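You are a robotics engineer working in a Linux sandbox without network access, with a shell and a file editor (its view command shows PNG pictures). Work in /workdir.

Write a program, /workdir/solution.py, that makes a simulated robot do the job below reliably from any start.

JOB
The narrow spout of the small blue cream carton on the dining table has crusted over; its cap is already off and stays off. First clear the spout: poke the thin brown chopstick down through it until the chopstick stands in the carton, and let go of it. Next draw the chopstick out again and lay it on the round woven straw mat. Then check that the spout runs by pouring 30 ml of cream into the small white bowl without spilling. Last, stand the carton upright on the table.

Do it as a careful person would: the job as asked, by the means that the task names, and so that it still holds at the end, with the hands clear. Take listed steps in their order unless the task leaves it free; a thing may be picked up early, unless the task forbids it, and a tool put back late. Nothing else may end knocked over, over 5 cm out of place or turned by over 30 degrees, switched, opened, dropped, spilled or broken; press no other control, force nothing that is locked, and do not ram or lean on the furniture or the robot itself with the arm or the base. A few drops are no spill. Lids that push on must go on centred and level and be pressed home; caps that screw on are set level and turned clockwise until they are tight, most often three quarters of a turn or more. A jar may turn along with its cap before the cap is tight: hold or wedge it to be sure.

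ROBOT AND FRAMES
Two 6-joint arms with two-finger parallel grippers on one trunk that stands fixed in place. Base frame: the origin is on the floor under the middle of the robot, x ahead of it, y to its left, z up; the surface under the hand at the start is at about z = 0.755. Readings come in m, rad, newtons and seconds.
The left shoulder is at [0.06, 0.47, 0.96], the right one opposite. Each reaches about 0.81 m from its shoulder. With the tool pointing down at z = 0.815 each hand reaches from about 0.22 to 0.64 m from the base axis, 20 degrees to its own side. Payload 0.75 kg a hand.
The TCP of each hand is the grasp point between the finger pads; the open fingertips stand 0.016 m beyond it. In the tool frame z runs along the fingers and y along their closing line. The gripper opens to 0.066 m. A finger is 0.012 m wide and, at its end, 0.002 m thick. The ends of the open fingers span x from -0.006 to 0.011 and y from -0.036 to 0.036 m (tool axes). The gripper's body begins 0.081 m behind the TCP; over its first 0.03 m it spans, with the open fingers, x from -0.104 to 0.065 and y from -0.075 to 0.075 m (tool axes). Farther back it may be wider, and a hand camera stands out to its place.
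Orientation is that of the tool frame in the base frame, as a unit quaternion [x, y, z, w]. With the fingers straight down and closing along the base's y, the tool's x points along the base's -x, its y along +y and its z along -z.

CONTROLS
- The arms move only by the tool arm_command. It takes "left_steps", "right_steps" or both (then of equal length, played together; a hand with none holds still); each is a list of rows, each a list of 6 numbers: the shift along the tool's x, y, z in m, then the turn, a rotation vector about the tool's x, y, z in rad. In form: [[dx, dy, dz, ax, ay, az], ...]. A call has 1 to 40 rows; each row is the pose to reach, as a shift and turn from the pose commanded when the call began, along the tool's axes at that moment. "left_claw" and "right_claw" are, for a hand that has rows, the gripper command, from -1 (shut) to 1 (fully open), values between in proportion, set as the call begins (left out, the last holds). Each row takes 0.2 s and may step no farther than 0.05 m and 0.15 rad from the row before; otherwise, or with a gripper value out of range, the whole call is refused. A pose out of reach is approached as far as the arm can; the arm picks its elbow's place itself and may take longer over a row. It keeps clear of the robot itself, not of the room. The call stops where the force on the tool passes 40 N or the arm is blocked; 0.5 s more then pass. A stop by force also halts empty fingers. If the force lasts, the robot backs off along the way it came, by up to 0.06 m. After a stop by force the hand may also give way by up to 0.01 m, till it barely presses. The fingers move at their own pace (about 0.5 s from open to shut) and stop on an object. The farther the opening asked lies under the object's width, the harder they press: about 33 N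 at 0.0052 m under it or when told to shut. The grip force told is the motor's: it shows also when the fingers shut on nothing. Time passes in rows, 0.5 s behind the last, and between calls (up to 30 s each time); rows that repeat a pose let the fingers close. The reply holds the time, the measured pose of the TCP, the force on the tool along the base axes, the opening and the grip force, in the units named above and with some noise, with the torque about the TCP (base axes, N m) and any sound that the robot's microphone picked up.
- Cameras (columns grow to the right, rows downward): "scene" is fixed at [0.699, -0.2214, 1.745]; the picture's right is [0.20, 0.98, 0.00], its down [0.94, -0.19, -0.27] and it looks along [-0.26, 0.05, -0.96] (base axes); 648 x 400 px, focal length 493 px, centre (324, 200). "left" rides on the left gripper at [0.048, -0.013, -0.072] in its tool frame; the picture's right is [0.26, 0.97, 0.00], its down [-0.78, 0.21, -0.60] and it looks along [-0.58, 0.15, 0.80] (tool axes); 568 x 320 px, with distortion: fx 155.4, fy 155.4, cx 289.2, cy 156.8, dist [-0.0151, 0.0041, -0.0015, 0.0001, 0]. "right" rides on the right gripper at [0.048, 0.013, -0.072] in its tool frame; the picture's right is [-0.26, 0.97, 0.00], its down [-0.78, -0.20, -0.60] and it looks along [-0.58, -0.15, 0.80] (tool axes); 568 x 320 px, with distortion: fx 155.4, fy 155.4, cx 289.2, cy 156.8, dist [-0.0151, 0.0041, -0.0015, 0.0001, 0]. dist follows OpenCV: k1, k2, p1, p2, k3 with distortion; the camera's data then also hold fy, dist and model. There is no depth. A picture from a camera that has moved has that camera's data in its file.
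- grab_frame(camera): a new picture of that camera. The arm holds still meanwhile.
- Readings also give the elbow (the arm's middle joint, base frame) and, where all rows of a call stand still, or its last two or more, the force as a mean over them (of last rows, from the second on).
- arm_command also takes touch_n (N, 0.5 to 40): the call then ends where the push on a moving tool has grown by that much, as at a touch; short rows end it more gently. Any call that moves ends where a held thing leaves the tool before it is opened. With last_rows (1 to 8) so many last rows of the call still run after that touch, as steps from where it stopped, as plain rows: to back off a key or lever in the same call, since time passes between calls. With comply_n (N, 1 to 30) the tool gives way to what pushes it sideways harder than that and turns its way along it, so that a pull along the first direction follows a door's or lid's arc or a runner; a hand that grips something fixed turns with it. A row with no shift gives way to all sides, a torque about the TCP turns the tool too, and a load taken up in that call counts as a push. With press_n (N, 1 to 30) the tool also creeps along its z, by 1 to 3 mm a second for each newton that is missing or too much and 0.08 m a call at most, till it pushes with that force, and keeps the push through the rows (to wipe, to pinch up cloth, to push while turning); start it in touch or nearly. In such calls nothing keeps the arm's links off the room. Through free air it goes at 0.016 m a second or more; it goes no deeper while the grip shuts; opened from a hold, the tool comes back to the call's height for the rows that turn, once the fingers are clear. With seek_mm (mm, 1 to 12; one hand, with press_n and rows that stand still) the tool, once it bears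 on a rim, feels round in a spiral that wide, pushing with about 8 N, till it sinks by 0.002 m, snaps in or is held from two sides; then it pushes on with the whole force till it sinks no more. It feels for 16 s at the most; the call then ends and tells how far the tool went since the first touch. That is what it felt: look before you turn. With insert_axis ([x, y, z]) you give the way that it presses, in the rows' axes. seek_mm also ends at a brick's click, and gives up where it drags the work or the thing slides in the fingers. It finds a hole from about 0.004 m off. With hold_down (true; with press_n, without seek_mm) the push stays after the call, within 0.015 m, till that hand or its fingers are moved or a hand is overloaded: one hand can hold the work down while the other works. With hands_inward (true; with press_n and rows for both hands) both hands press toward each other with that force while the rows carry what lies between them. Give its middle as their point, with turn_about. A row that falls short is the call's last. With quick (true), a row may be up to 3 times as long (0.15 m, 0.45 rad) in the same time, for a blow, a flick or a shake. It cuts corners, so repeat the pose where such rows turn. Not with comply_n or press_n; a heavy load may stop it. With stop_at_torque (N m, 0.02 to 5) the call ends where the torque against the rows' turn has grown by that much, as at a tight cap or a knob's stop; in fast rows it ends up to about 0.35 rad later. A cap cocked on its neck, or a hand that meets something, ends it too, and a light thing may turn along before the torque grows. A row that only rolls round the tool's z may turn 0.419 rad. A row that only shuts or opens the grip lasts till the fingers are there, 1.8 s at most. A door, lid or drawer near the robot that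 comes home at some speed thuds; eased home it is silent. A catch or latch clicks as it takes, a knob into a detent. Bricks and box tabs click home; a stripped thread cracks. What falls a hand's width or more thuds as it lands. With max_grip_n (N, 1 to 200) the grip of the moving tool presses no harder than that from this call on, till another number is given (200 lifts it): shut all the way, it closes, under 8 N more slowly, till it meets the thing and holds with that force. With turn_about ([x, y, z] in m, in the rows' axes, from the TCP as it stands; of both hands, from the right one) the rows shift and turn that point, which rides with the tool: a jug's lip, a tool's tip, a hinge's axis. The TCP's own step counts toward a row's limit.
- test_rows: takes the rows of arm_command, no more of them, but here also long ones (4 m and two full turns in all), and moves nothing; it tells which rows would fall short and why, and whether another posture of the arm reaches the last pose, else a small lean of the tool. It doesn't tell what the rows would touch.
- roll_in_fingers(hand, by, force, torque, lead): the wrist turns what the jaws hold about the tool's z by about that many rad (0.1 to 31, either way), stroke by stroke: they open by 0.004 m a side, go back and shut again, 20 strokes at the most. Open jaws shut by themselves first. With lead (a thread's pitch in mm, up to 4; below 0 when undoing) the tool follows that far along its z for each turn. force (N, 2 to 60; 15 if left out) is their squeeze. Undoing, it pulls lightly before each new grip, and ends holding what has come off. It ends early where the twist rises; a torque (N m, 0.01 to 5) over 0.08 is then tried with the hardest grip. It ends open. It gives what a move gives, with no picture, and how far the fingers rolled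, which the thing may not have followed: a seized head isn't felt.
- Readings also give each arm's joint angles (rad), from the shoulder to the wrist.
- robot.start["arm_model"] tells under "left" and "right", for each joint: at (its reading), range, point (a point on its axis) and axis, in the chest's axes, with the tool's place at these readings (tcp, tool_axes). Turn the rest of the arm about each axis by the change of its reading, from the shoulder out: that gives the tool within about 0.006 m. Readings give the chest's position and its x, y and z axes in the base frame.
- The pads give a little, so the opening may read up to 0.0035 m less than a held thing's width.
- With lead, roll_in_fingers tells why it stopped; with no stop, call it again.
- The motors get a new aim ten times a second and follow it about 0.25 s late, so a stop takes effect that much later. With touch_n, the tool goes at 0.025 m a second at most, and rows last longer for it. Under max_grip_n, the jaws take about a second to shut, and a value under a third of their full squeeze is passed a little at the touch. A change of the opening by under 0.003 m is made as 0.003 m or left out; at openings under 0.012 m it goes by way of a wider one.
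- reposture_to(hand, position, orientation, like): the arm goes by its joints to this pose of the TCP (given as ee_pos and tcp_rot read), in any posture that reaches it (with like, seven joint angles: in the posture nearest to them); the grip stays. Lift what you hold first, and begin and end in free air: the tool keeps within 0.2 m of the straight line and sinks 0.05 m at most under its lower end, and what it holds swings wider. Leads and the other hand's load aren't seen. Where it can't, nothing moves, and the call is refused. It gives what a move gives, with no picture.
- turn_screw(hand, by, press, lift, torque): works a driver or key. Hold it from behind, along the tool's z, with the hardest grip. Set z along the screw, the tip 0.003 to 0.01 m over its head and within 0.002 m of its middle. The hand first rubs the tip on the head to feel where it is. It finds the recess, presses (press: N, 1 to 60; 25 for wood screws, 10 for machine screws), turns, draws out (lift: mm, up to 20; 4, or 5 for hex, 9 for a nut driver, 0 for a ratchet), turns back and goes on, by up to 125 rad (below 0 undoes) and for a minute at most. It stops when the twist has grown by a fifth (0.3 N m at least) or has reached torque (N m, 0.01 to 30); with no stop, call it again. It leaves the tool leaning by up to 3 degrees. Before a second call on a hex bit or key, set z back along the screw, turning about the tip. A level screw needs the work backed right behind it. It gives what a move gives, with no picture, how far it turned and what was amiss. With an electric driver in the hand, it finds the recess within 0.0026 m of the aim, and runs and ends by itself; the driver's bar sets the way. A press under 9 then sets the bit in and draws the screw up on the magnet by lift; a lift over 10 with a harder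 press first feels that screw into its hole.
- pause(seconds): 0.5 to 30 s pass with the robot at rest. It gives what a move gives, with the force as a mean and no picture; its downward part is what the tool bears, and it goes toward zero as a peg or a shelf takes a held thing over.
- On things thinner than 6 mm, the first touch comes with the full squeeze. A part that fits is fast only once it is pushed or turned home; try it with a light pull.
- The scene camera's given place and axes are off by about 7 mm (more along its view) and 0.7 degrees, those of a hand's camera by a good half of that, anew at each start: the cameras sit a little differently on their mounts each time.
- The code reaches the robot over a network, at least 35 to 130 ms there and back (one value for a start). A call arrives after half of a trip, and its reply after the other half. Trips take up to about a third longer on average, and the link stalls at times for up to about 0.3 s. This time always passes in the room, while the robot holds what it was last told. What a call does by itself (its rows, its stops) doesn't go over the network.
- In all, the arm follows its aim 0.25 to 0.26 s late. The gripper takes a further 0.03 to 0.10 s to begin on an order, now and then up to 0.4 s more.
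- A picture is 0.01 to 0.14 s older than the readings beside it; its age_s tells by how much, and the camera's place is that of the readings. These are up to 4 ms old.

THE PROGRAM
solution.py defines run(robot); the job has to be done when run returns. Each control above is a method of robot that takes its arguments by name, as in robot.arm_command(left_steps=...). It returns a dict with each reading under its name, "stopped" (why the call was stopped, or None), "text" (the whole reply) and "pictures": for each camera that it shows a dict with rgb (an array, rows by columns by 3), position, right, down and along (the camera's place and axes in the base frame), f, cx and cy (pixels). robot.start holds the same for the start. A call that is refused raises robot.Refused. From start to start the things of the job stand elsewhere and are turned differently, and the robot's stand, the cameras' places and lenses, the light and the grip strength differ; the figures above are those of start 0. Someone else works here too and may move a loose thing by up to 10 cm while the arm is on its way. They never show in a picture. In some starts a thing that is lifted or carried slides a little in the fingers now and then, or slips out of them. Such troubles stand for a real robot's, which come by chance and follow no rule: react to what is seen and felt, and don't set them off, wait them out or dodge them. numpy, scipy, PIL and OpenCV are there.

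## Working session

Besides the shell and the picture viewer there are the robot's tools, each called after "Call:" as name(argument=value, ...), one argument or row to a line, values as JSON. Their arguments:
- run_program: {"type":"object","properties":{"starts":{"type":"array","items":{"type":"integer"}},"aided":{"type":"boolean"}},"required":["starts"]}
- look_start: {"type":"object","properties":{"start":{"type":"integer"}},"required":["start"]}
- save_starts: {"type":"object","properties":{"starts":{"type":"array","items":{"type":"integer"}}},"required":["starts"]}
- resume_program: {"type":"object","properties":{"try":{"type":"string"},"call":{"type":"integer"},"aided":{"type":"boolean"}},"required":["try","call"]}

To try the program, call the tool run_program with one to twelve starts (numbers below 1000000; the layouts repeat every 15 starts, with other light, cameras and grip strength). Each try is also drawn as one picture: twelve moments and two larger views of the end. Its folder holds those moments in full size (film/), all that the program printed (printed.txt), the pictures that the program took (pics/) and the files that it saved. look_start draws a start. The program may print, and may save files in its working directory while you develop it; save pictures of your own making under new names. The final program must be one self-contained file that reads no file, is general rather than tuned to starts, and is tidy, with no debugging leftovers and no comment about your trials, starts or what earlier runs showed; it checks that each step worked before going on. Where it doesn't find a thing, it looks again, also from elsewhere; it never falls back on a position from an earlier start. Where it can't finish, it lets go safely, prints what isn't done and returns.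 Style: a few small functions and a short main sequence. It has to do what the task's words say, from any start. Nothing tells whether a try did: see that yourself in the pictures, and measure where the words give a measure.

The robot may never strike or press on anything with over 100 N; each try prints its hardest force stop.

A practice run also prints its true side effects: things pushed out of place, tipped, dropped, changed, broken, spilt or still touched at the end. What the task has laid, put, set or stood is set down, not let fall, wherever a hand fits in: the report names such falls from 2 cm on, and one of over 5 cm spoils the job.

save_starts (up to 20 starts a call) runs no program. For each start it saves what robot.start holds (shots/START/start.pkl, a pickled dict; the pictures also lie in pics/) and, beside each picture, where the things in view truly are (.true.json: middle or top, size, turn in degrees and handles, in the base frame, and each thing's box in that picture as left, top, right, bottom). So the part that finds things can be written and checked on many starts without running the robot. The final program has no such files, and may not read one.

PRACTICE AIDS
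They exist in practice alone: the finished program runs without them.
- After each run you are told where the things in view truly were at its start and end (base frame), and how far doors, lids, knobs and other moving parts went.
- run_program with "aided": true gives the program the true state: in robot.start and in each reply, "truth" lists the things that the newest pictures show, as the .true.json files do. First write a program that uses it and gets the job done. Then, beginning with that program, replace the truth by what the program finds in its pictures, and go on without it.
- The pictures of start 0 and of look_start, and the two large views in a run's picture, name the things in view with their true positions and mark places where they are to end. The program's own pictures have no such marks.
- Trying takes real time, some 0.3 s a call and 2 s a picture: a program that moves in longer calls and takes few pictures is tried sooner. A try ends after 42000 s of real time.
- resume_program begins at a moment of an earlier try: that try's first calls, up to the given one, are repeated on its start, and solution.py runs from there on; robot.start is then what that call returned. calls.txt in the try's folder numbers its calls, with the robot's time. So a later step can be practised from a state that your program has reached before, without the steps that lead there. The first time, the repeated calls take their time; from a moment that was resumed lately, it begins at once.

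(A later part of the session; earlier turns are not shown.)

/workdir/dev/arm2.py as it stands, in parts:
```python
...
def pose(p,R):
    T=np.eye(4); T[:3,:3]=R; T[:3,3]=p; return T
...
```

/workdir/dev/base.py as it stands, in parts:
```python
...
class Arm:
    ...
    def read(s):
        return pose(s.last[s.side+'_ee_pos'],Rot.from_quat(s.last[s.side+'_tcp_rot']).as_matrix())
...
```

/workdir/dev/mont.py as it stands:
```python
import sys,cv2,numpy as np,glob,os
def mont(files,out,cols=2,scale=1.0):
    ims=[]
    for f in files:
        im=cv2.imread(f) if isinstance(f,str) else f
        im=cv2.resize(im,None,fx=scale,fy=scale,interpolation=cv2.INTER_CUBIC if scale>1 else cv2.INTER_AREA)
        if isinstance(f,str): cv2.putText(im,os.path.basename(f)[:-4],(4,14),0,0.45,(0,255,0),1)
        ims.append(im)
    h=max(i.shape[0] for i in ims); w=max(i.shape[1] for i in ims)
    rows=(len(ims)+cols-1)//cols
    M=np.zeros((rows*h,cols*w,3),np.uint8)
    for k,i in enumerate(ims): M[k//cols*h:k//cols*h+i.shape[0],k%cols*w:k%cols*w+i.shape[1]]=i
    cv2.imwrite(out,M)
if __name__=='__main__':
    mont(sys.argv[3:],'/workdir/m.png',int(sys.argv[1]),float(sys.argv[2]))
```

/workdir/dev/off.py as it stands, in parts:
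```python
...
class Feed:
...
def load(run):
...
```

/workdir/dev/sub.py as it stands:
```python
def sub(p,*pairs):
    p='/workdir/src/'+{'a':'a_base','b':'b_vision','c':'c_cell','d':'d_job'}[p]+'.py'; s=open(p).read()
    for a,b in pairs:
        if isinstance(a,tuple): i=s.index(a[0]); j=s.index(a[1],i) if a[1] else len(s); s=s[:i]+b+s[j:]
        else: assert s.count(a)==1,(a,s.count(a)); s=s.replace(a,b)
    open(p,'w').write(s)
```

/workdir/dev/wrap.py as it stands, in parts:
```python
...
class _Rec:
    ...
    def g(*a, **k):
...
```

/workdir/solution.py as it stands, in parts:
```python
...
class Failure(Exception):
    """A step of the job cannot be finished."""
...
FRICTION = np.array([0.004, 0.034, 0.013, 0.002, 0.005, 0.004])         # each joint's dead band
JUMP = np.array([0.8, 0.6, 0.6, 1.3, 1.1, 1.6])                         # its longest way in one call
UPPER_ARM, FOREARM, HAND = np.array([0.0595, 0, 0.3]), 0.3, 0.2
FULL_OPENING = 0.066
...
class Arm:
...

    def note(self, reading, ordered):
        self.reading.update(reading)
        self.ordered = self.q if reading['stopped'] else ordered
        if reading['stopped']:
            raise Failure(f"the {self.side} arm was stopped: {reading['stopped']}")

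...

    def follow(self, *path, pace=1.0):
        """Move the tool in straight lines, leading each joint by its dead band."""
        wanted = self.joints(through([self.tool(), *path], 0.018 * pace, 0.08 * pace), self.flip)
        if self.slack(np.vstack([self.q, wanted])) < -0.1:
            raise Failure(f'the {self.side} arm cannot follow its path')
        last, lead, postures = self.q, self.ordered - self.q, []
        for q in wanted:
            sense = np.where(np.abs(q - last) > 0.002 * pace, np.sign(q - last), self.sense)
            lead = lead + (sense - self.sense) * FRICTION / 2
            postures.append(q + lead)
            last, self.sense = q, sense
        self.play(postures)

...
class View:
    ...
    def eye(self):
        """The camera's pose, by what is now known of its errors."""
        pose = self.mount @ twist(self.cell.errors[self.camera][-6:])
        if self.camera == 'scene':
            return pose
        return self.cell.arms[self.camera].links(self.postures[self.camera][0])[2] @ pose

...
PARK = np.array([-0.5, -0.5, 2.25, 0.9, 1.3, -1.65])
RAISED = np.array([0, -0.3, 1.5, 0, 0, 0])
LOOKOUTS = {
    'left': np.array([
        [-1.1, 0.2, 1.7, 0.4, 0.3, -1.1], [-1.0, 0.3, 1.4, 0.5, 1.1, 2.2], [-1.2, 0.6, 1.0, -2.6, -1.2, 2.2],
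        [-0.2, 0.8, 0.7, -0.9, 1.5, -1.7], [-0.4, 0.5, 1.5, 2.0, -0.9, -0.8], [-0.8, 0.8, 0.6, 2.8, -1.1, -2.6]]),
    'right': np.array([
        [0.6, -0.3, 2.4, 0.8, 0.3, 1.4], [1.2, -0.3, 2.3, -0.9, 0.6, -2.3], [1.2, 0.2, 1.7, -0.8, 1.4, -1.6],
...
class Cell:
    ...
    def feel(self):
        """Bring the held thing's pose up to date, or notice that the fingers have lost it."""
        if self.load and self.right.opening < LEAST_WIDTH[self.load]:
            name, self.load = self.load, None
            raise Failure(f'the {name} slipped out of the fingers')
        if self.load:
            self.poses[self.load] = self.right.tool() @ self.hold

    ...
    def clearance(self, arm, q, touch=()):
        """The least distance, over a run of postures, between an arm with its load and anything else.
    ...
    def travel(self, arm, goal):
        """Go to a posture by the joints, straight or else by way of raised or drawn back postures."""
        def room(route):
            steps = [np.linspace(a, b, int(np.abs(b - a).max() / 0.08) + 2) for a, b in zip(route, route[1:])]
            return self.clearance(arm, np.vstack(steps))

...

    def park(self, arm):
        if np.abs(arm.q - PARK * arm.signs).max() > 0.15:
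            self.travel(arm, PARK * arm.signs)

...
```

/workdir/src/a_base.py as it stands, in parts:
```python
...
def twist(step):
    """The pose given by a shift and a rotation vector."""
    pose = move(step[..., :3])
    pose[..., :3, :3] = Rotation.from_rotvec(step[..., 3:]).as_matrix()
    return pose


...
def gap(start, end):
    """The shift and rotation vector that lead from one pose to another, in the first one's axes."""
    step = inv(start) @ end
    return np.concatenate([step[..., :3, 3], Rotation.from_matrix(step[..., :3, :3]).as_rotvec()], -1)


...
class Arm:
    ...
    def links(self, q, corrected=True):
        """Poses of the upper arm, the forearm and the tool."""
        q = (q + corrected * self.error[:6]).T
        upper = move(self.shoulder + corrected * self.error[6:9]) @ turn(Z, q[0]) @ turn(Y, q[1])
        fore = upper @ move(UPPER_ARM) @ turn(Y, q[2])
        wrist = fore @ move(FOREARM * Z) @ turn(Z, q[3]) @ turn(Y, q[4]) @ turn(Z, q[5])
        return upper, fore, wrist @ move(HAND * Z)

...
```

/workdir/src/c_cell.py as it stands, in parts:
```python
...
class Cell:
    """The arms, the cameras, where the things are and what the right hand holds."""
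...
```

View /workdir/m.png

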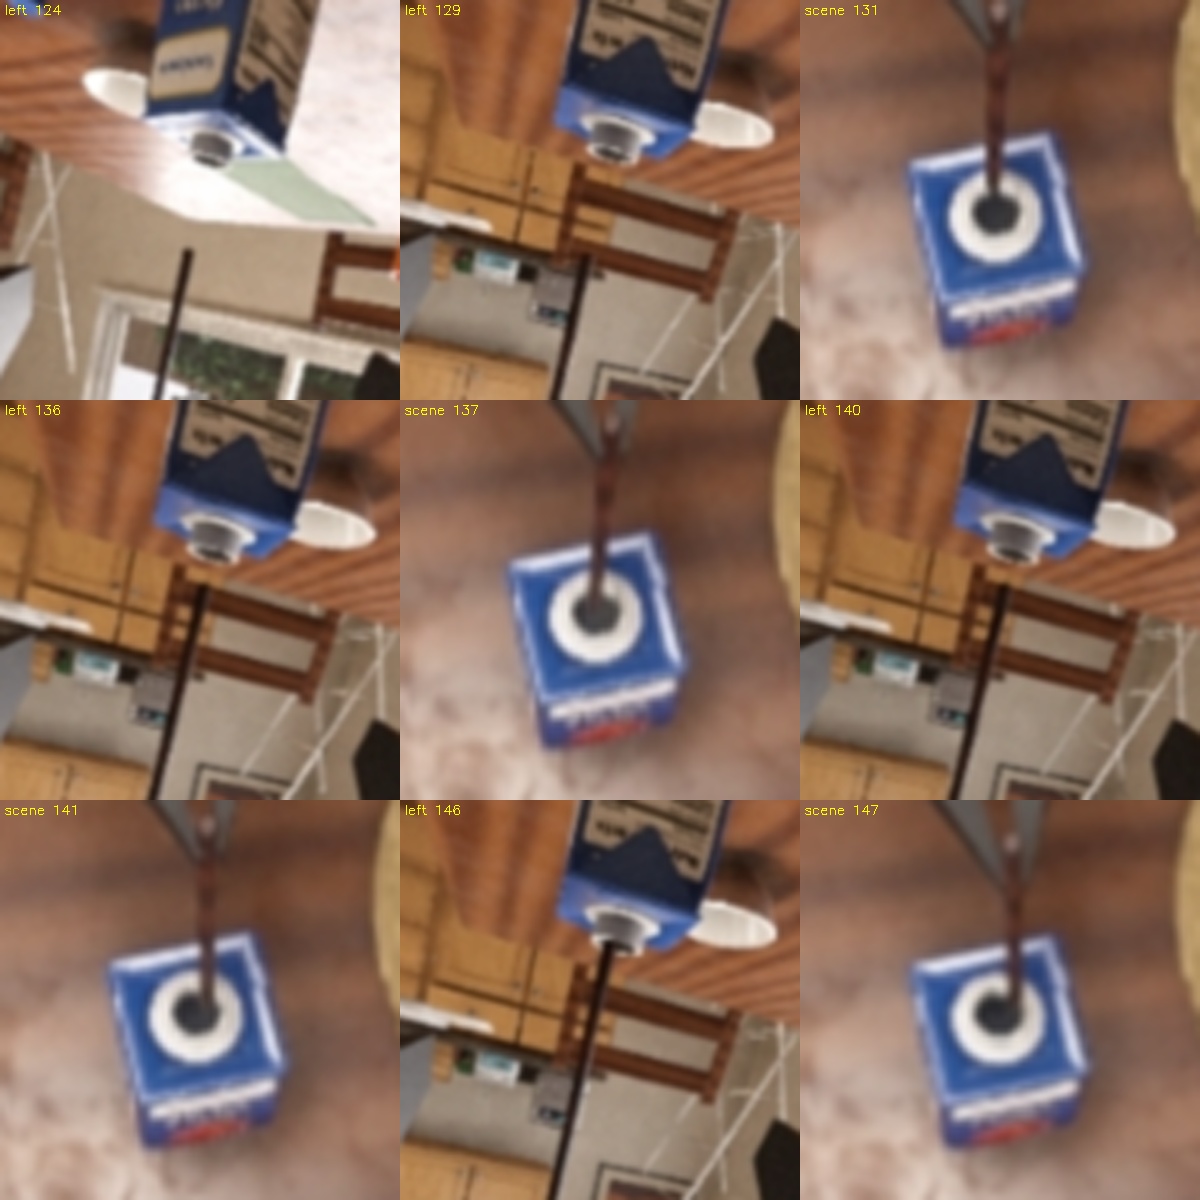

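```bash
cd /workdir; export OMP_NUM_THREADS=1 OPENBLAS_NUM_THREADS=1; cat > dev/u3.py <<'E'
exec(open('/workdir/dev/off.py').read())
rows=[]
for f in sorted(glob.glob('runs/01[5-9]*/log.pkl')):
    st,log=pickle.load(open(f,'rb'))[:2]; rd=dict(st)
    for i,(n,k,r) in enumerate(log):
        if n=='reposture_to':
            h=k['hand']; a=np.delete(rd[h+'_joint angles'],2); b=np.delete(k['like'],2)
            rows.append((f[5:-8],i+1,h,a,b,r is None,rd[h+'_gripper_width']<.02,None if r is None else np.abs(np.delete(r[h+'_joint angles'],2)-b).max(),None if r is None else r['t']-rd['t']))
        if r and n!='grab_frame': rd.update(r)
pickle.dump(rows,open('dev/rep.pkl','wb'))
print(len(rows),sum(r[5] for r in rows))
seen=set()
for r in rows:
    flip=r[3][4]*r[4][4]<0
    key=(tuple(r[3].round(1)),tuple(r[4].round(1)))
    if key in seen: continue
    seen.add(key)
    if r[5] and r[0]!='017_start3' or (r[6] and not r[5]): print(r[0],r[1],r[2][0],r[3],r[4],'REF' if r[5] else 'ok %.2f'%r[7],'held' if r[6] else '','flip' if flip else '')
print('flips ok unloaded',sum(1 for r in rows if r[3][4]*r[4][4]<0 and not r[5] and not r[6]),'loaded',sum(1 for r in rows if r[3][4]*r[4][4]<0 and not r[5] and r[6]))
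print([ (r[0],r[1],r[7]) for r in rows if r[7] and r[7]>.15])
E
python dev/u3.py
```

```text
1568 57
016_start0 105 r [ 0.2   0.2   1.88 -0.01  1.07  2.46] [ 0.2   0.05  1.77 -0.01  1.07  2.46] ok 0.03 held 
016_start0 106 r [ 0.2   0.09  1.79 -0.01  1.07  2.46] [ 0.53  0.03  1.72 -0.91  0.98  2.18] ok 0.04 held 
016_start0 107 r [ 0.52  0.07  1.71 -0.9   0.99  2.17] [ 0.86  0.    1.66 -1.81  0.89  1.9 ] ok 0.04 held 
016_start0 108 r [ 0.85  0.04  1.68 -1.8   0.9   1.89] [ 0.86  0.13  1.73 -1.81  0.89  1.9 ] ok 0.01 held 
016_start0 161 r [ 0.48 -0.11  1.79  0.34  0.55  2.61] [ 0.48 -0.17  1.7   0.34  0.54  2.61] ok 0.03 held 
016_start0 162 r [ 0.48 -0.13  1.72  0.35  0.55  2.6 ] [ 0.76  0.07  1.65 -0.44  0.48  2.05] ok 0.01 held 
016_start0 163 r [ 0.76  0.07  1.65 -0.43  0.49  2.05] [ 1.04  0.3   1.6  -1.22  0.42  1.5 ] ok 0.01 held 
016_start0 164 r [ 1.04  0.31  1.59 -1.21  0.43  1.49] [ 1.04  0.56  1.64 -1.22  0.42  1.5 ] ok 0.01 held 
016_start13 98 r [0.18 0.18 1.92 0.   1.05 2.22] [0.18 0.03 1.79 0.   1.05 2.22] ok 0.04 held 
016_start13 99 r [0.18 0.07 1.81 0.   1.05 2.22] [ 0.48  0.11  1.62 -0.99  0.8   2.16] ok 0.02 held 
016_start13 100 r [ 0.47  0.12  1.63 -0.97  0.81  2.15] [ 0.77  0.19  1.45 -1.98  0.55  2.09] ok 0.02 held 
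016_start13 101 r [ 0.77  0.19  1.47 -1.97  0.55  2.08] [ 0.77  0.4   1.43 -1.98  0.55  2.09] ok 0.02 held 
016_start13 116 r [ 0.78  0.4   1.45 -2.01  0.57  2.11] [ 0.79  0.41  1.42 -1.98  0.57  2.07] ok 0.02 held 
016_start13 164 r [0.57 0.24 1.36 0.25 0.6  2.81] [ 0.66  0.47  1.22 -0.75  0.26  2.77] ok 0.02 held 
016_start13 165 r [ 0.66  0.48  1.23 -0.72  0.27  2.75] [ 0.76  0.7   1.08 -1.75 -0.08  2.72] REF held flip
016_start13 168 r [ 0.66  0.48  1.23 -0.73  0.27  2.75] [ 0.66  0.25  1.31 -0.73  0.27  2.75] ok 0.04 held 
016_start13 169 r [ 0.66  0.29  1.31 -0.73  0.27  2.75] [ 0.75  0.4   1.21 -1.74 -0.08  2.72] REF held flip
016_start13 170 r [ 0.66  0.29  1.31 -0.73  0.27  2.75] [ 0.66  0.19  1.54 -0.73  0.27  2.75] ok 0.05 held 
016_start13 171 r [ 0.66  0.23  1.53 -0.74  0.27  2.77] [ 0.75  0.34  1.44 -1.74 -0.08  2.72] REF held flip
016_start13 173 r [ 0.66  0.23  1.54 -0.74  0.27  2.77] [ 0.75  0.58  1.24 -1.75 -0.08  2.72] REF held flip
016_start13 174 r [ 0.66  0.23  1.54 -0.74  0.27  2.77] [ 0.66  0.07  1.53 -0.74  0.27  2.77] ok 0.04 held 
016_start13 175 r [ 0.66  0.11  1.54 -0.73  0.27  2.76] [ 0.75  0.32  1.32 -1.75 -0.08  2.72] REF held flip
016_start13 176 r [ 0.66  0.11  1.54 -0.73  0.27  2.76] [ 0.66  0.01  1.75 -0.74  0.27  2.77] ok 0.04 held 
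016_start13 177 r [ 0.66  0.05  1.75 -0.76  0.27  2.79] [ 0.75  0.26  1.54 -1.75 -0.08  2.72] REF held flip
016_start13 179 r [ 0.66  0.05  1.75 -0.76  0.27  2.79] [ 0.75  0.49  1.35 -1.75 -0.08  2.73] REF held flip
016_start13 180 r [ 0.66  0.05  1.75 -0.76  0.27  2.79] [ 0.66 -0.06  1.68 -0.76  0.27  2.79] ok 0.04 held 
016_start13 181 r [ 0.66 -0.02  1.7  -0.77  0.27  2.8 ] [ 0.75  0.25  1.39 -1.75 -0.08  2.73] REF held flip
016_start13 182 r [ 0.66 -0.02  1.7  -0.77  0.27  2.8 ] [ 0.66 -0.12  1.9  -0.76  0.27  2.79] ok 0.04 held 
016_start13 183 r [ 0.66 -0.08  1.9  -0.77  0.27  2.79] [ 0.75  0.19  1.62 -1.75 -0.08  2.73] REF held flip
016_start13 184 r [ 0.66 -0.08  1.9  -0.77  0.27  2.79] [ 0.31 -0.12  1.9  -0.76  0.27  2.79] ok 0.03 held 
016_start13 185 r [ 0.31 -0.09  1.91 -0.76  0.27  2.78] [ 0.38  0.19  1.62 -1.75 -0.08  2.73] REF held flip
016_start13 187 r [ 0.31 -0.09  1.91 -0.76  0.27  2.79] [ 0.58  0.42  1.43 -1.75 -0.07  2.73] REF held flip
016_start13 188 r [ 0.31 -0.09  1.91 -0.76  0.27  2.79] [ 0.31 -0.15  1.79 -0.76  0.27  2.79] ok 0.03 held 
016_start13 189 r [ 0.31 -0.12  1.8  -0.77  0.27  2.79] [ 0.58  0.21  1.45 -1.75 -0.07  2.73] REF held flip
016_start13 190 r [ 0.31 -0.12  1.8  -0.77  0.27  2.79] [ 0.31 -0.21  2.01 -0.76  0.27  2.79] ok 0.03 held 
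016_start13 191 r [ 0.31 -0.18  2.01 -0.76  0.27  2.79] [ 0.58  0.15  1.67 -1.75 -0.07  2.73] REF held flip
016_start13 192 r [ 0.31 -0.18  2.01 -0.76  0.27  2.79] [ 0.07 -0.21  2.01 -0.76  0.27  2.79] ok 0.03 held 
016_start13 193 r [ 0.07 -0.18  2.01 -0.75  0.27  2.78] [ 0.26  0.15  1.67 -1.75 -0.07  2.73] REF held flip
016_start13 195 r [ 0.07 -0.18  2.01 -0.75  0.27  2.78] [ 0.17  0.29  2.17 -1.91  0.41  2.31] ok 0.01 held 
016_start2 92 r [0.13 0.1  2.   0.04 0.99 1.97] [-0.06 -0.08  2.07  0.04  0.99  1.97] ok 0.03 held 
016_start2 93 r [-0.05 -0.05  2.07  0.04  1.    1.96] [ 0.33 -0.16  2.11 -0.78  1.09  1.94] ok 0.03 held 
016_start2 94 r [ 0.32 -0.13  2.11 -0.77  1.09  1.94] [ 0.71 -0.24  2.14 -1.61  1.19  1.92] ok 0.03 held 
016_start2 95 r [ 0.71 -0.21  2.14 -1.59  1.19  1.92] [ 1.23 -0.12  2.09 -1.61  1.19  1.92] ok 0.02 held 
016_start2 150 r [ 0.61 -0.58  2.19  0.42  0.57  2.6 ] [ 0.67 -0.09  1.82  0.55  0.53  1.39] ok 0.02 held 
016_start2 151 r [ 0.66 -0.09  1.83  0.55  0.54  1.39] [0.72 0.39 1.44 0.68 0.5  0.18] ok 0.01 held 
016_start2 152 r [0.72 0.39 1.45 0.68 0.5  0.18] [ 0.77  0.87  1.06  0.82  0.46 -1.03] ok 0.01 held 
016_start7 92 r [0.43 0.61 1.23 0.   1.32 0.73] [0.43 0.34 1.31 0.   1.32 0.73] ok 0.04 held 
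016_start7 93 r [0.43 0.38 1.31 0.   1.32 0.73] [ 0.79  0.29  1.34 -0.76  1.5   1.26] ok 0.01 held 
016_start7 94 r [ 0.79  0.3   1.35 -0.75  1.49  1.25] [ 1.16  0.24  1.36 -1.52  1.68  1.78] ok 0.04 held 
016_start7 95 r [ 1.15  0.28  1.38 -1.51  1.67  1.78] [ 1.16  0.48  1.31 -1.52  1.68  1.78] ok 0.02 held 
016_start7 106 r [ 1.16  0.48  1.31 -1.52  1.67  1.78] [ 1.15  0.28  1.62 -1.62  1.42  1.9 ] ok 0.04 held 
016_start7 118 r [ 1.15  0.31  1.62 -1.61  1.42  1.9 ] [ 1.11  0.13  1.85 -1.76  1.15  2.03] ok 0.04 held 
016_start7 165 r [ 0.64 -0.27  1.95  0.35  0.54  2.66] [0.71 0.14 1.6  0.35 0.51 1.62] ok 0.02 held 
016_start7 166 r [0.71 0.14 1.62 0.35 0.52 1.63] [0.78 0.55 1.25 0.35 0.49 0.59] ok 0.01 held 
016_start7 167 r [0.78 0.55 1.26 0.35 0.5  0.59] [ 0.85  0.95  0.89  0.35  0.47 -0.45] ok 0.01 held 
016_start7 173 r [ 0.84  0.96  0.91  0.35  0.48 -0.45] [ 0.99  0.93  0.97 -0.59  0.42  0.73] ok 0.04 held 
017_start0 117 r [0.34 0.05 2.07 0.   1.02 2.61] [ 0.34 -0.06  1.9   0.    1.02  2.61] ok 0.03 held 
017_start0 118 r [ 0.34 -0.02  1.92 -0.    1.02  2.61] [ 0.59 -0.01  1.8  -0.95  0.97  2.31] ok 0.03 held 
017_start0 119 r [ 0.59  0.02  1.8  -0.94  0.97  2.31] [ 0.84  0.03  1.7  -1.9   0.91  2.01] ok 0.02 held 
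017_start0 120 r [ 0.84  0.04  1.71 -1.89  0.91  2.02] [ 0.84  0.17  1.78 -1.9   0.91  2.01] ok 0.01 held 
017_start0 179 r [ 1.    0.47  0.96  2.4  -1.49 -1.8 ] [ 1.   0.8  0.7  2.4 -1.5 -1.8] REF  
017_start13 118 r [ 0.47  0.52  1.37 -0.01  1.25 -0.65] [ 0.47  0.27  1.41 -0.01  1.25 -0.65] ok 0.04 held 
017_start13 119 r [ 0.47  0.32  1.4  -0.01  1.25 -0.65] [ 0.56  0.21  1.47  0.18  0.45 -0.47] ok 0.04 held 
017_start13 120 r [ 0.56  0.25  1.47  0.19  0.47 -0.49] [ 0.65  0.15  1.53  0.37 -0.34 -0.28] ok 0.04 held flip
017_start13 121 r [ 0.65  0.19  1.53  0.37 -0.33 -0.28] [ 0.65  0.34  1.54  0.37 -0.34 -0.28] ok 0.01 held 
017_start13 179 r [0.57 0.23 1.38 0.26 0.6  2.79] [0.57 0.07 1.41 0.26 0.6  2.79] ok 0.04 held 
017_start13 180 r [0.57 0.11 1.41 0.27 0.6  2.79] [0.66 0.23 1.31 0.3  0.54 1.71] ok 0.01 held 
017_start13 181 r [0.66 0.24 1.31 0.31 0.55 1.7 ] [0.76 0.4  1.21 0.34 0.49 0.63] ok 0.01 held 
017_start13 182 r [0.76 0.4  1.21 0.34 0.49 0.64] [ 0.85  0.56  1.11  0.38  0.43 -0.45] ok 0.02 held 
017_start13 183 r [ 0.85  0.57  1.1   0.36  0.44 -0.43] [ 0.85  0.93  0.94  0.38  0.43 -0.45] ok 0.02 held 
017_start13 191 r [ 0.85  0.94  0.96  0.38  0.42 -0.45] [ 0.93  0.99  0.83 -0.09  0.44  0.15] ok 0.02 held 
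017_start3 143 r [ 0.53  0.44  1.51  0.02  1.22 -0.7 ] [ 0.53  0.22  1.51  0.02  1.22 -0.7 ] ok 0.04 held 
017_start3 144 r [ 0.53  0.26  1.51  0.01  1.23 -0.7 ] [ 0.44  0.17  1.53  0.82  1.36 -1.29] ok 0.02 held 
017_start3 145 r [ 0.45  0.17  1.55  0.81  1.35 -1.28] [ 0.36  0.13  1.56  1.62  1.5  -1.87] ok 0.04 held 
017_start3 146 r [ 0.36  0.16  1.56  1.61  1.49 -1.86] [ 0.36  0.31  1.58  1.62  1.5  -1.87] ok 0.01 held 
017_start3 210 r [ 0.88 -0.28  1.97 -0.37  0.56 -2.62] [ 0.88 -0.29  1.83 -0.37  0.56 -2.62] ok 0.02 held 
017_start3 213 r [ 0.88 -0.28  1.84 -0.37  0.57 -2.62] [ 0.88 -0.35  2.05 -0.37  0.56 -2.62] ok 0.03 held 
017_start3 216 r [ 0.88 -0.32  2.05 -0.37  0.56 -2.62] [ 0.47 -0.35  2.05 -0.37  0.56 -2.62] ok 0.03 held 
017_start3 222 r [ 0.47 -0.33  2.06 -0.37  0.56 -2.62] [ 0.47 -0.32  1.89 -0.37  0.56 -2.62] ok 0.02 held 
017_start3 225 r [ 0.47 -0.32  1.91 -0.37  0.56 -2.62] [ 0.47 -0.38  2.12 -0.37  0.56 -2.62] ok 0.03 held 
017_start3 228 r [ 0.47 -0.35  2.12 -0.38  0.56 -2.61] [ 0.18 -0.38  2.12 -0.37  0.56 -2.62] ok 0.03 held 
017_start3 234 r [ 0.17 -0.35  2.12 -0.36  0.57 -2.63] [ 0.17 -0.34  1.93 -0.36  0.57 -2.63] ok 0.02 held 
017_start3 237 r [ 0.17 -0.34  1.95 -0.36  0.57 -2.63] [ 0.17 -0.4   2.16 -0.36  0.57 -2.63] ok 0.03 held 
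017_start3 240 r [ 0.17 -0.37  2.15 -0.36  0.57 -2.63] [-0.03 -0.4   2.16 -0.36  0.57 -2.63] ok 0.02 held 
017_start3 243 r [-0.02 -0.37  2.16 -0.36  0.56 -2.62] [ 0.17 -0.32  1.75 -0.36  0.57 -2.63] ok 0.02 held 
017_start3 249 r [ 0.17 -0.32  1.76 -0.36  0.57 -2.63] [ 0.17 -0.31  1.68 -0.36  0.57 -2.63] ok 0.01 held 
017_start3 252 r [ 0.17 -0.31  1.7  -0.36  0.57 -2.63] [ 0.17 -0.37  1.91 -0.36  0.57 -2.63] ok 0.03 held 
017_start3 255 r [ 0.17 -0.35  1.91 -0.35  0.57 -2.64] [-0.03 -0.37  1.91 -0.36  0.57 -2.63] ok 0.03 held 
017_start3 258 r [-0.02 -0.35  1.91 -0.36  0.57 -2.63] [ 0.17 -0.31  1.61 -0.36  0.57 -2.63] ok 0.02 held 
017_start3 261 r [ 0.17 -0.31  1.63 -0.36  0.57 -2.63] [ 0.17 -0.43  2.06 -0.36  0.57 -2.63] ok 0.03 held 
017_start3 265 r [ 0.17 -0.4   2.06 -0.37  0.57 -2.62] [ 0.49  0.01  1.75  0.49  0.25 -2.33] ok 0.02 held 
017_start3 270 r [ 0.49  0.01  1.76  0.47  0.25 -2.32] [ 0.49 -0.08  1.69  0.47  0.25 -2.32] ok 0.04 held 
017_start3 271 r [ 0.49 -0.05  1.7   0.47  0.25 -2.33] [ 0.45  0.22  1.77  1.63  0.34 -1.89] ok 0.01 held 
017_start3 272 r [ 0.45  0.23  1.77  1.64  0.34 -1.9 ] [ 0.45  0.45  1.88  1.63  0.34 -1.89] ok 0.00 held 
017_start8 116 r [ 0.49  0.18  1.9  -0.07  1.07  2.12] [ 0.49  0.04  1.78 -0.07  1.07  2.12] ok 0.03 held 
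017_start8 117 r [ 0.49  0.07  1.79 -0.07  1.07  2.13] [ 0.79  0.03  1.75 -0.95  1.1   2.05] ok 0.03 held 
017_start8 118 r [ 0.79  0.06  1.76 -0.94  1.09  2.05] [ 1.09  0.02  1.72 -1.84  1.12  1.98] ok 0.03 held 
017_start8 119 r [ 1.09  0.05  1.73 -1.82  1.12  1.98] [ 1.09  0.15  1.82 -1.84  1.12  1.98] ok 0.00 held 
017_start8 184 r [ 0.64 -0.24  1.92  0.27  0.54  2.67] [ 0.64 -0.26  1.8   0.27  0.54  2.67] ok 0.02 held 
017_start8 185 r [ 0.64 -0.24  1.81  0.27  0.54  2.67] [ 0.88  0.03  1.68 -0.47  0.51  2.08] ok 0.01 held 
017_start8 186 r [ 0.88  0.04  1.67 -0.46  0.52  2.09] [ 1.12  0.32  1.56 -1.2   0.47  1.49] ok 0.01 held 
017_start8 187 r [ 1.11  0.33  1.55 -1.19  0.48  1.49] [ 1.12  0.59  1.58 -1.2   0.47  1.49] ok 0.00 held 
flips ok unloaded 205 loaded 1
[('015_start22', 29, np.float64(0.16100000000000025))]
```

```bash
cd /workdir; export OMP_NUM_THREADS=1 OPENBLAS_NUM_THREADS=1; cat > dev/u4.py <<'E'
exec(open('/workdir/dev/off.py').read())
rows=pickle.load(open('dev/rep.pkl','rb')); cell=Cell(Feed(pickle.load(open('shots/0/start.pkl','rb')))); arm=cell.right
out=[]
for run,i,h,a,b,ref,held,_,dt in rows:
    if h!='right' or not held: continue
    T=arm.links(np.linspace(a,b,21))[2]; g=T[:,2,:3]
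    tilt=np.arccos(np.clip(g@g[0],-1,1)); G=T[0]@twist(np.outer(np.linspace(0,1,21),gap(T[0],T[-1])))
    dev=norm(gap(G,T)[:,3:],axis=1).max(); off=norm(T[:,:3,3]-np.linspace(T[0,:3,3],T[-1,:3,3],21),axis=1).max()
    out.append((tilt[-1],'%s %d %s tilt %.2f max %.2f rot %.2f dev %.2f off %.3f sink %.3f dq %.2f dt %s'%(run[-7:],i,'REF' if ref else 'ok ',tilt[-1],tilt.max(),norm(gap(T[0],T[-1])[3:]),dev,off,min(T[0,2,3],T[-1,2,3])-T[:,2,3].min(),np.abs(b-a).max(),dt and round(dt,1))))
for t,s in sorted(out):
    if t>.7: print(s)
E
python dev/u4.py
```

```text
_start7 93 ok  tilt 0.70 max 0.70 rot 0.72 dev 0.09 off 0.014 sink 0.000 dq 0.76 dt 1.6
_start3 144 ok  tilt 0.72 max 0.72 rot 0.82 dev 0.07 off 0.016 sink 0.000 dq 0.81 dt 1.7
_start2 93 ok  tilt 0.77 max 0.77 rot 1.04 dev 0.04 off 0.017 sink 0.000 dq 0.82 dt 1.7
_start7 167 ok  tilt 0.77 max 0.77 rot 1.07 dev 0.01 off 0.007 sink 0.000 dq 1.04 dt 1.6
_start7 166 ok  tilt 0.80 max 0.80 rot 1.08 dev 0.01 off 0.007 sink 0.000 dq 1.04 dt 1.5
_start7 165 ok  tilt 0.82 max 0.82 rot 1.07 dev 0.01 off 0.007 sink 0.000 dq 1.04 dt 1.7
_start2 94 ok  tilt 0.82 max 0.82 rot 1.02 dev 0.05 off 0.020 sink 0.000 dq 0.84 dt 1.7
_start2 152 ok  tilt 0.83 max 0.83 rot 1.10 dev 0.01 off 0.009 sink 0.000 dq 1.21 dt 1.6
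_start2 151 ok  tilt 0.84 max 0.84 rot 1.11 dev 0.01 off 0.009 sink 0.000 dq 1.21 dt 1.7
_start2 150 ok  tilt 0.86 max 0.86 rot 1.10 dev 0.01 off 0.009 sink 0.000 dq 1.21 dt 1.8
start13 119 ok  tilt 0.87 max 0.87 rot 0.88 dev 0.03 off 0.018 sink 0.000 dq 0.80 dt 1.7
_start8 117 ok  tilt 0.88 max 0.88 rot 1.05 dev 0.03 off 0.020 sink 0.000 dq 0.89 dt 1.8
start13 120 ok  tilt 0.88 max 0.88 rot 0.91 dev 0.01 off 0.019 sink 0.000 dq 0.81 dt 1.7
start13 187 REF tilt 0.90 max 0.90 rot 1.26 dev 0.02 off 0.035 sink 0.000 dq 0.99 dt None
start13 180 ok  tilt 0.90 max 0.90 rot 1.09 dev 0.01 off 0.001 sink 0.000 dq 1.08 dt 1.5
_start7 94 ok  tilt 0.90 max 0.90 rot 0.90 dev 0.08 off 0.015 sink 0.000 dq 0.78 dt 1.6
start13 181 ok  tilt 0.90 max 0.90 rot 1.09 dev 0.01 off 0.002 sink 0.000 dq 1.07 dt 1.6
start13 182 ok  tilt 0.91 max 0.91 rot 1.09 dev 0.01 off 0.002 sink 0.000 dq 1.09 dt 1.6
start13 179 REF tilt 0.91 max 0.91 rot 1.15 dev 0.03 off 0.026 sink 0.000 dq 0.99 dt None
start13 191 REF tilt 0.91 max 0.91 rot 1.27 dev 0.01 off 0.028 sink 0.000 dq 1.00 dt None
start13 183 REF tilt 0.91 max 0.91 rot 1.15 dev 0.03 off 0.021 sink 0.000 dq 0.99 dt None
start13 185 REF tilt 0.91 max 0.91 rot 1.14 dev 0.03 off 0.021 sink 0.000 dq 1.00 dt None
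start13 193 REF tilt 0.92 max 0.92 rot 1.21 dev 0.02 off 0.025 sink 0.000 dq 1.00 dt None
_start8 118 ok  tilt 0.92 max 0.92 rot 1.03 dev 0.04 off 0.022 sink 0.000 dq 0.90 dt 1.7
_start3 145 ok  tilt 0.92 max 0.92 rot 0.94 dev 0.07 off 0.016 sink 0.000 dq 0.81 dt 1.7
start13 173 REF tilt 0.92 max 0.92 rot 1.14 dev 0.04 off 0.023 sink 0.000 dq 1.00 dt None
start13 177 REF tilt 0.92 max 0.92 rot 1.15 dev 0.03 off 0.020 sink 0.000 dq 0.99 dt None
start13 171 REF tilt 0.94 max 0.94 rot 1.15 dev 0.03 off 0.018 sink 0.000 dq 0.99 dt None
start13 167 REF tilt 0.94 max 0.94 rot 1.14 dev 0.04 off 0.020 sink 0.000 dq 1.01 dt None
_start0 106 ok  tilt 0.94 max 0.94 rot 1.26 dev 0.02 off 0.022 sink 0.000 dq 0.90 dt 1.9
start13 165 REF tilt 0.95 max 0.95 rot 1.15 dev 0.04 off 0.020 sink 0.000 dq 1.02 dt None
_start0 118 ok  tilt 0.98 max 0.98 rot 1.27 dev 0.02 off 0.023 sink 0.000 dq 0.95 dt 1.9
start13 189 REF tilt 1.00 max 1.00 rot 1.24 dev 0.01 off 0.027 sink 0.000 dq 0.99 dt None
start13 100 ok  tilt 1.00 max 1.00 rot 1.23 dev 0.02 off 0.029 sink 0.000 dq 1.01 dt 1.9
start13 181 REF tilt 1.00 max 1.00 rot 1.15 dev 0.03 off 0.021 sink 0.000 dq 0.99 dt None
_start3 266 REF tilt 1.01 max 1.01 rot 1.10 dev 0.08 off 0.026 sink 0.000 dq 0.88 dt None
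start13 99 ok  tilt 1.01 max 1.01 rot 1.24 dev 0.02 off 0.030 sink 0.000 dq 0.99 dt 1.9
start13 175 REF tilt 1.01 max 1.01 rot 1.14 dev 0.03 off 0.020 sink 0.000 dq 1.01 dt None
start13 169 REF tilt 1.02 max 1.02 rot 1.13 dev 0.03 off 0.018 sink 0.000 dq 1.01 dt None
_start0 107 ok  tilt 1.04 max 1.04 rot 1.22 dev 0.05 off 0.023 sink 0.000 dq 0.92 dt 1.8
start13 164 ok  tilt 1.04 max 1.04 rot 1.08 dev 0.05 off 0.020 sink 0.000 dq 1.00 dt 2.1
_start0 119 ok  tilt 1.09 max 1.09 rot 1.24 dev 0.05 off 0.024 sink 0.000 dq 0.96 dt 1.9
_start3 265 ok  tilt 1.10 max 1.10 rot 1.10 dev 0.07 off 0.011 sink 0.000 dq 0.86 dt 1.9
_start8 186 ok  tilt 1.21 max 1.21 rot 1.44 dev 0.02 off 0.010 sink 0.000 dq 0.74 dt 1.8
_start8 185 ok  tilt 1.21 max 1.21 rot 1.37 dev 0.02 off 0.007 sink 0.000 dq 0.74 dt 1.6
_start0 163 ok  tilt 1.22 max 1.22 rot 1.48 dev 0.03 off 0.011 sink 0.000 dq 0.79 dt 1.9
_start0 162 ok  tilt 1.22 max 1.22 rot 1.40 dev 0.03 off 0.009 sink 0.000 dq 0.79 dt 1.7
_start3 267 REF tilt 1.50 max 1.50 rot 2.01 dev 0.33 off 0.107 sink 0.000 dq 1.74 dt None
_start3 269 REF tilt 1.51 max 1.51 rot 1.73 dev 0.09 off 0.013 sink 0.000 dq 1.16 dt None
start13 195 ok  tilt 1.53 max 1.53 rot 1.83 dev 0.11 off 0.015 sink 0.000 dq 1.16 dt 4.1
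_start3 271 ok  tilt 1.59 max 1.59 rot 1.66 dev 0.05 off 0.010 sink 0.000 dq 1.16 dt 2.4
_start3 232 REF tilt 1.64 max 1.64 rot 1.69 dev 0.17 off 0.040 sink 0.000 dq 1.28 dt None
_start3 220 REF tilt 1.66 max 1.66 rot 1.73 dev 0.15 off 0.041 sink 0.000 dq 1.29 dt None
_start3 238 REF tilt 1.67 max 1.67 rot 1.72 dev 0.17 off 0.040 sink 0.000 dq 1.28 dt None
_start3 241 REF tilt 1.67 max 1.67 rot 1.75 dev 0.14 off 0.041 sink 0.000 dq 1.29 dt None
_start3 208 REF tilt 1.68 max 1.68 rot 1.78 dev 0.14 off 0.047 sink 0.000 dq 1.29 dt None
_start3 229 REF tilt 1.68 max 1.68 rot 1.78 dev 0.13 off 0.043 sink 0.000 dq 1.28 dt None
_start3 226 REF tilt 1.69 max 1.69 rot 1.76 dev 0.15 off 0.041 sink 0.000 dq 1.30 dt None
_start3 217 REF tilt 1.70 max 1.70 rot 1.82 dev 0.12 off 0.047 sink 0.000 dq 1.29 dt None
_start3 214 REF tilt 1.70 max 1.70 rot 1.81 dev 0.12 off 0.046 sink 0.000 dq 1.29 dt None
_start3 233 REF tilt 1.72 max 1.98 rot 2.85 dev 0.71 off 0.184 sink 0.000 dq 2.57 dt None
_start3 247 REF tilt 1.73 max 1.73 rot 1.73 dev 0.21 off 0.042 sink 0.000 dq 1.28 dt None
_start3 253 REF tilt 1.74 max 1.74 rot 1.74 dev 0.19 off 0.042 sink 0.000 dq 1.28 dt None
_start3 256 REF tilt 1.74 max 1.74 rot 1.76 dev 0.17 off 0.043 sink 0.000 dq 1.29 dt None
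_start3 262 REF tilt 1.74 max 1.74 rot 1.75 dev 0.18 off 0.045 sink 0.000 dq 1.29 dt None
_start3 242 REF tilt 1.75 max 2.01 rot 3.08 dev 0.63 off 0.138 sink 0.000 dq 2.57 dt None
_start3 239 REF tilt 1.75 max 2.01 rot 2.89 dev 0.71 off 0.152 sink 0.000 dq 2.57 dt None
_start3 221 REF tilt 1.76 max 2.02 rot 3.03 dev 0.65 off 0.165 sink 0.000 dq 2.58 dt None
_start3 230 REF tilt 1.77 max 2.03 rot 3.08 dev 3.11 off 0.134 sink 0.000 dq 2.57 dt None
_start3 227 REF tilt 1.78 max 2.04 rot 3.08 dev 0.64 off 0.138 sink 0.000 dq 2.59 dt None
_start3 235 REF tilt 1.78 max 1.78 rot 1.79 dev 0.18 off 0.042 sink 0.000 dq 1.28 dt None
_start3 223 REF tilt 1.79 max 1.79 rot 1.80 dev 0.15 off 0.042 sink 0.000 dq 1.29 dt None
_start3 211 REF tilt 1.79 max 1.79 rot 1.82 dev 0.13 off 0.047 sink 0.000 dq 1.29 dt None
_start3 250 REF tilt 1.80 max 1.80 rot 1.81 dev 0.20 off 0.043 sink 0.000 dq 1.29 dt None
_start3 218 REF tilt 1.80 max 2.06 rot 2.91 dev 3.13 off 0.133 sink 0.000 dq 2.58 dt None
_start3 209 REF tilt 1.81 max 2.06 rot 3.00 dev 3.13 off 0.156 sink 0.000 dq 2.58 dt None
_start3 215 REF tilt 1.81 max 2.07 rot 2.95 dev 3.13 off 0.132 sink 0.000 dq 2.58 dt None
_start3 259 REF tilt 1.84 max 1.84 rot 1.89 dev 0.20 off 0.047 sink 0.000 dq 1.29 dt None
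_start3 244 REF tilt 1.86 max 1.86 rot 1.88 dev 0.19 off 0.047 sink 0.000 dq 1.29 dt None
_start3 263 REF tilt 1.92 max 2.19 rot 2.93 dev 0.76 off 0.134 sink 0.000 dq 2.58 dt None
_start3 257 REF tilt 1.96 max 2.21 rot 3.05 dev 0.70 off 0.139 sink 0.000 dq 2.57 dt None
_start3 254 REF tilt 1.96 max 2.22 rot 2.89 dev 0.78 off 0.152 sink 0.000 dq 2.56 dt None
_start3 248 REF tilt 2.03 max 2.27 rot 2.85 dev 0.83 off 0.184 sink 0.000 dq 2.57 dt None
_start3 236 REF tilt 2.04 max 2.31 rot 3.00 dev 0.78 off 0.154 sink 0.000 dq 2.57 dt None
_start3 224 REF tilt 2.07 max 2.33 rot 3.13 dev 3.09 off 0.140 sink 0.000 dq 2.58 dt None
_start3 212 REF tilt 2.09 max 2.35 rot 2.93 dev 3.13 off 0.135 sink 0.000 dq 2.58 dt None
_start3 251 REF tilt 2.26 max 2.51 rot 3.01 dev 0.85 off 0.153 sink 0.000 dq 2.57 dt None
_start3 245 REF tilt 2.36 max 2.65 rot 3.12 dev 3.08 off 0.132 sink 0.000 dq 2.57 dt None
_start3 260 REF tilt 2.49 max 2.77 rot 3.10 dev 3.07 off 0.130 sink 0.000 dq 2.57 dt None
```

```bash
cd /workdir; export OMP_NUM_THREADS=1 OPENBLAS_NUM_THREADS=1
cp -r src dev/src017
python - <<'E'
exec(open('dev/sub.py').read())
sub('a',("JUMP = np.array([0.8, 0.6, 0.6, 1.3, 1.1, 1.6])                         # its longest way in one call\n",""),
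(("    def note(self, reading, ordered):","    def follow(self"),'''    def sweep(self, *route):
        """Postures, one for each row, on straight lines of the joints. The wrist passes its straight
        place with the other joints at rest, so that the robot finds the same posture for each pose."""
        corners = [route[0]]
        for a, b in zip(route, route[1:]):
            if a[4] * b[4] < 0:
                straight = a + (b - a) * a[4] / (a[4] - b[4])
                corners += [straight + np.eye(6)[4] * np.clip(q[4], -0.25, 0.25) for q in (a, b)]
            corners.append(b)
        postures = []
        for a, b in zip(corners, corners[1:]):
            poses = self.links(np.linspace(a, b, 11))[2]
            steps = gap(poses[:-1], poses[1:])
            effort = np.r_[norm(steps[:, :3], axis=1) / 0.045, norm(steps[:, 3:], axis=1) / 0.13, np.abs(b - a) / 2]
            postures.extend(np.linspace(a, b, int(10 * effort.max()) + 2)[1:])
        return np.array(postures)

    def play(self, postures, **options):
        """Order a run of postures, one for each row."""
        for first in range(0, len(postures), 40):
            part = np.array(postures[first:first + 40])
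            rows = gap(self.links(self.ordered, corrected=False)[2], self.links(part, corrected=False)[2])
            self.reading.update(self.robot.arm_command(**{self.side + '_steps': rows.tolist()}, **options))
            self.ordered = self.q if self.reading['stopped'] else part[-1]
            if self.reading['stopped']:
                raise Failure(f"the {self.side} arm was stopped: {self.reading['stopped']}")

'''))
sub('c',(("        def room(route):","    def park("),'''        def room(postures):
            return self.clearance(arm, np.array(postures))

        self.feel()
        start = arm.ordered
        enough = min(0.04, room([start]) - 0.003, room([goal]) - 0.003)
        routes = [arm.sweep(start, goal)]
        for shares, (home, joints) in product(((0.3, 0.3), (0.6, 0.6), (0.3, 1), (1, 0.3), (1, 1)), (
                (RAISED, [0, 1, 1, 0, 0, 0]), (PARK, [0, 1, 1, 0, 0, 0]), (PARK, [1, 1, 1, 0, 0, 0]))):
            detour = [q + share * (home * arm.signs - q) * joints for q, share in zip((start, goal), shares)]
            routes.append(arm.sweep(start, *detour, goal))
        route = max(routes, key=lambda route: min(room(route), enough))
        if room(route) < min(enough, 0.005):
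            raise Failure(f'the {arm.side} arm finds no free way')
        arm.play(route)
        arm.sense = np.where(arm.q > goal, -1, 1)

'''))
E
cat > dev/p8.py <<'E'

def run(robot):
    np.set_printoptions(precision=2,suppress=True,linewidth=170)
    cell=Cell(robot); cell.park(cell.right); rng=np.random.default_rng(1)
    for side,arm in cell.arms.items():
        Q=list(LOOKOUTS[side])
        if side=='right':
            Q+=[np.r_[.5,-.1,1.7,rng.uniform(-2.8,2.8),(-1)**k*rng.uniform(.2,1.2),rng.uniform(-2.8,2.8)] for k in range(10)]
        for q in Q:
            t=cell.reading['t']
            try: cell.travel(arm,q)
            except Failure as e: print(e)
            print(side[0],arm.q-q,'%.1f'%(cell.reading['t']-t))
        cell.park(arm)
E
cat src/*.py dev/p8.py > solution.py
```

```text
(no output)
```

Call:
run_program(
  starts=[0],
  aided=true,
)

```text
start 0: the program ran to its end; ended at 171 s after 32 calls; force stops 0; side effects: none; picture: runs/018_start0/film.png
truly, at the start (base frame, m): chopstick middle [0.433, -0.293, 0.758], turned 137.0 degrees; woven place mat middle [0.505, 0.043, 0.757], turned -36.0 degrees; heavy cream carton middle [0.531, -0.181, 0.821], turned 91.0 degrees; ramekin middle [0.636, -0.379, 0.776], turned -65.0 degrees; dining table top [0.6, -0.15, 0.755], turned 90.0 degrees; lid middle [0.55, -0.42, 0.76], turned 90.0 degrees
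truly, at the end (base frame, m): chopstick middle [0.433, -0.293, 0.758], turned 137.0 degrees; cream carton top [0.531, -0.181, 0.759], turned 91.0 degrees; woven place mat middle [0.505, 0.043, 0.757], turned -36.0 degrees; heavy cream carton middle [0.531, -0.181, 0.821], turned 91.0 degrees; ramekin middle [0.636, -0.379, 0.776], turned -65.0 degrees; dining table top [0.6, -0.15, 0.755], turned 90.0 degrees; lid middle [0.55, -0.42, 0.76], turned 90.0 degrees
l [ 0.    0.02 -0.01  0.01  0.02 -0.01] 2.5
l [-0.   -0.02  0.02  0.   -0.01 -0.01] 5.8
l [-0.   -0.01 -0.    0.01 -0.01  0.  ] 7.3
l [ 0.   -0.01  0.01 -0.02 -0.    0.01] 9.7
l [ 0.01  0.03 -0.01 -0.02 -0.    0.  ] 8.5
l [ 0.01 -0.01  0.01 -0.01 -0.    0.01] 2.7
r [ 0.   -0.01 -0.01 -0.   -0.    0.  ] 4.8
r [ 0.   -0.    0.01 -0.02  0.    0.02] 10.4
r [ 0.01 -0.01  0.02 -0.01 -0.01  0.  ] 2.4
r [ 0.    0.01 -0.   -0.01 -0.   -0.01] 8.1
r [ 0.    0.04 -0.01 -0.01 -0.01 -0.01] 7.6
r [-0.   -0.    0.    0.01 -0.01  0.  ] 6.2
r [-0.    0.   -0.01  0.01  0.   -0.  ] 7.3
r [-0.   -0.01  0.02  0.    0.01 -0.  ] 3.6
r [ 0.    0.03 -0.   -0.01 -0.02 -0.  ] 10.5
r [ 0.    0.03 -0.01  0.    0.01 -0.  ] 3.9
r [-0.    0.02 -0.    0.    0.    0.  ] 4.0
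r [ 0.    0.02  0.   -0.01  0.    0.01] 8.1
r [ 0.    0.01  0.    0.01 -0.01 -0.02] 2.8
r [ 0.    0.01  0.   -0.    0.01  0.  ] 8.7
r [ 0.    0.01  0.   -0.01 -0.01  0.01] 4.6
r [ 0.    0.01  0.    0.02  0.01 -0.03] 4.1
r [ 0.    0.01  0.    0.   -0.01 -0.  ] 3.7
r [ 0.    0.01  0.   -0.01  0.01 -0.01] 4.5
r [ 0.    0.01  0.   -0.01 -0.01 -0.  ] 6.3
r [ 0.    0.01  0.    0.02  0.01 -0.02] 6.3
```

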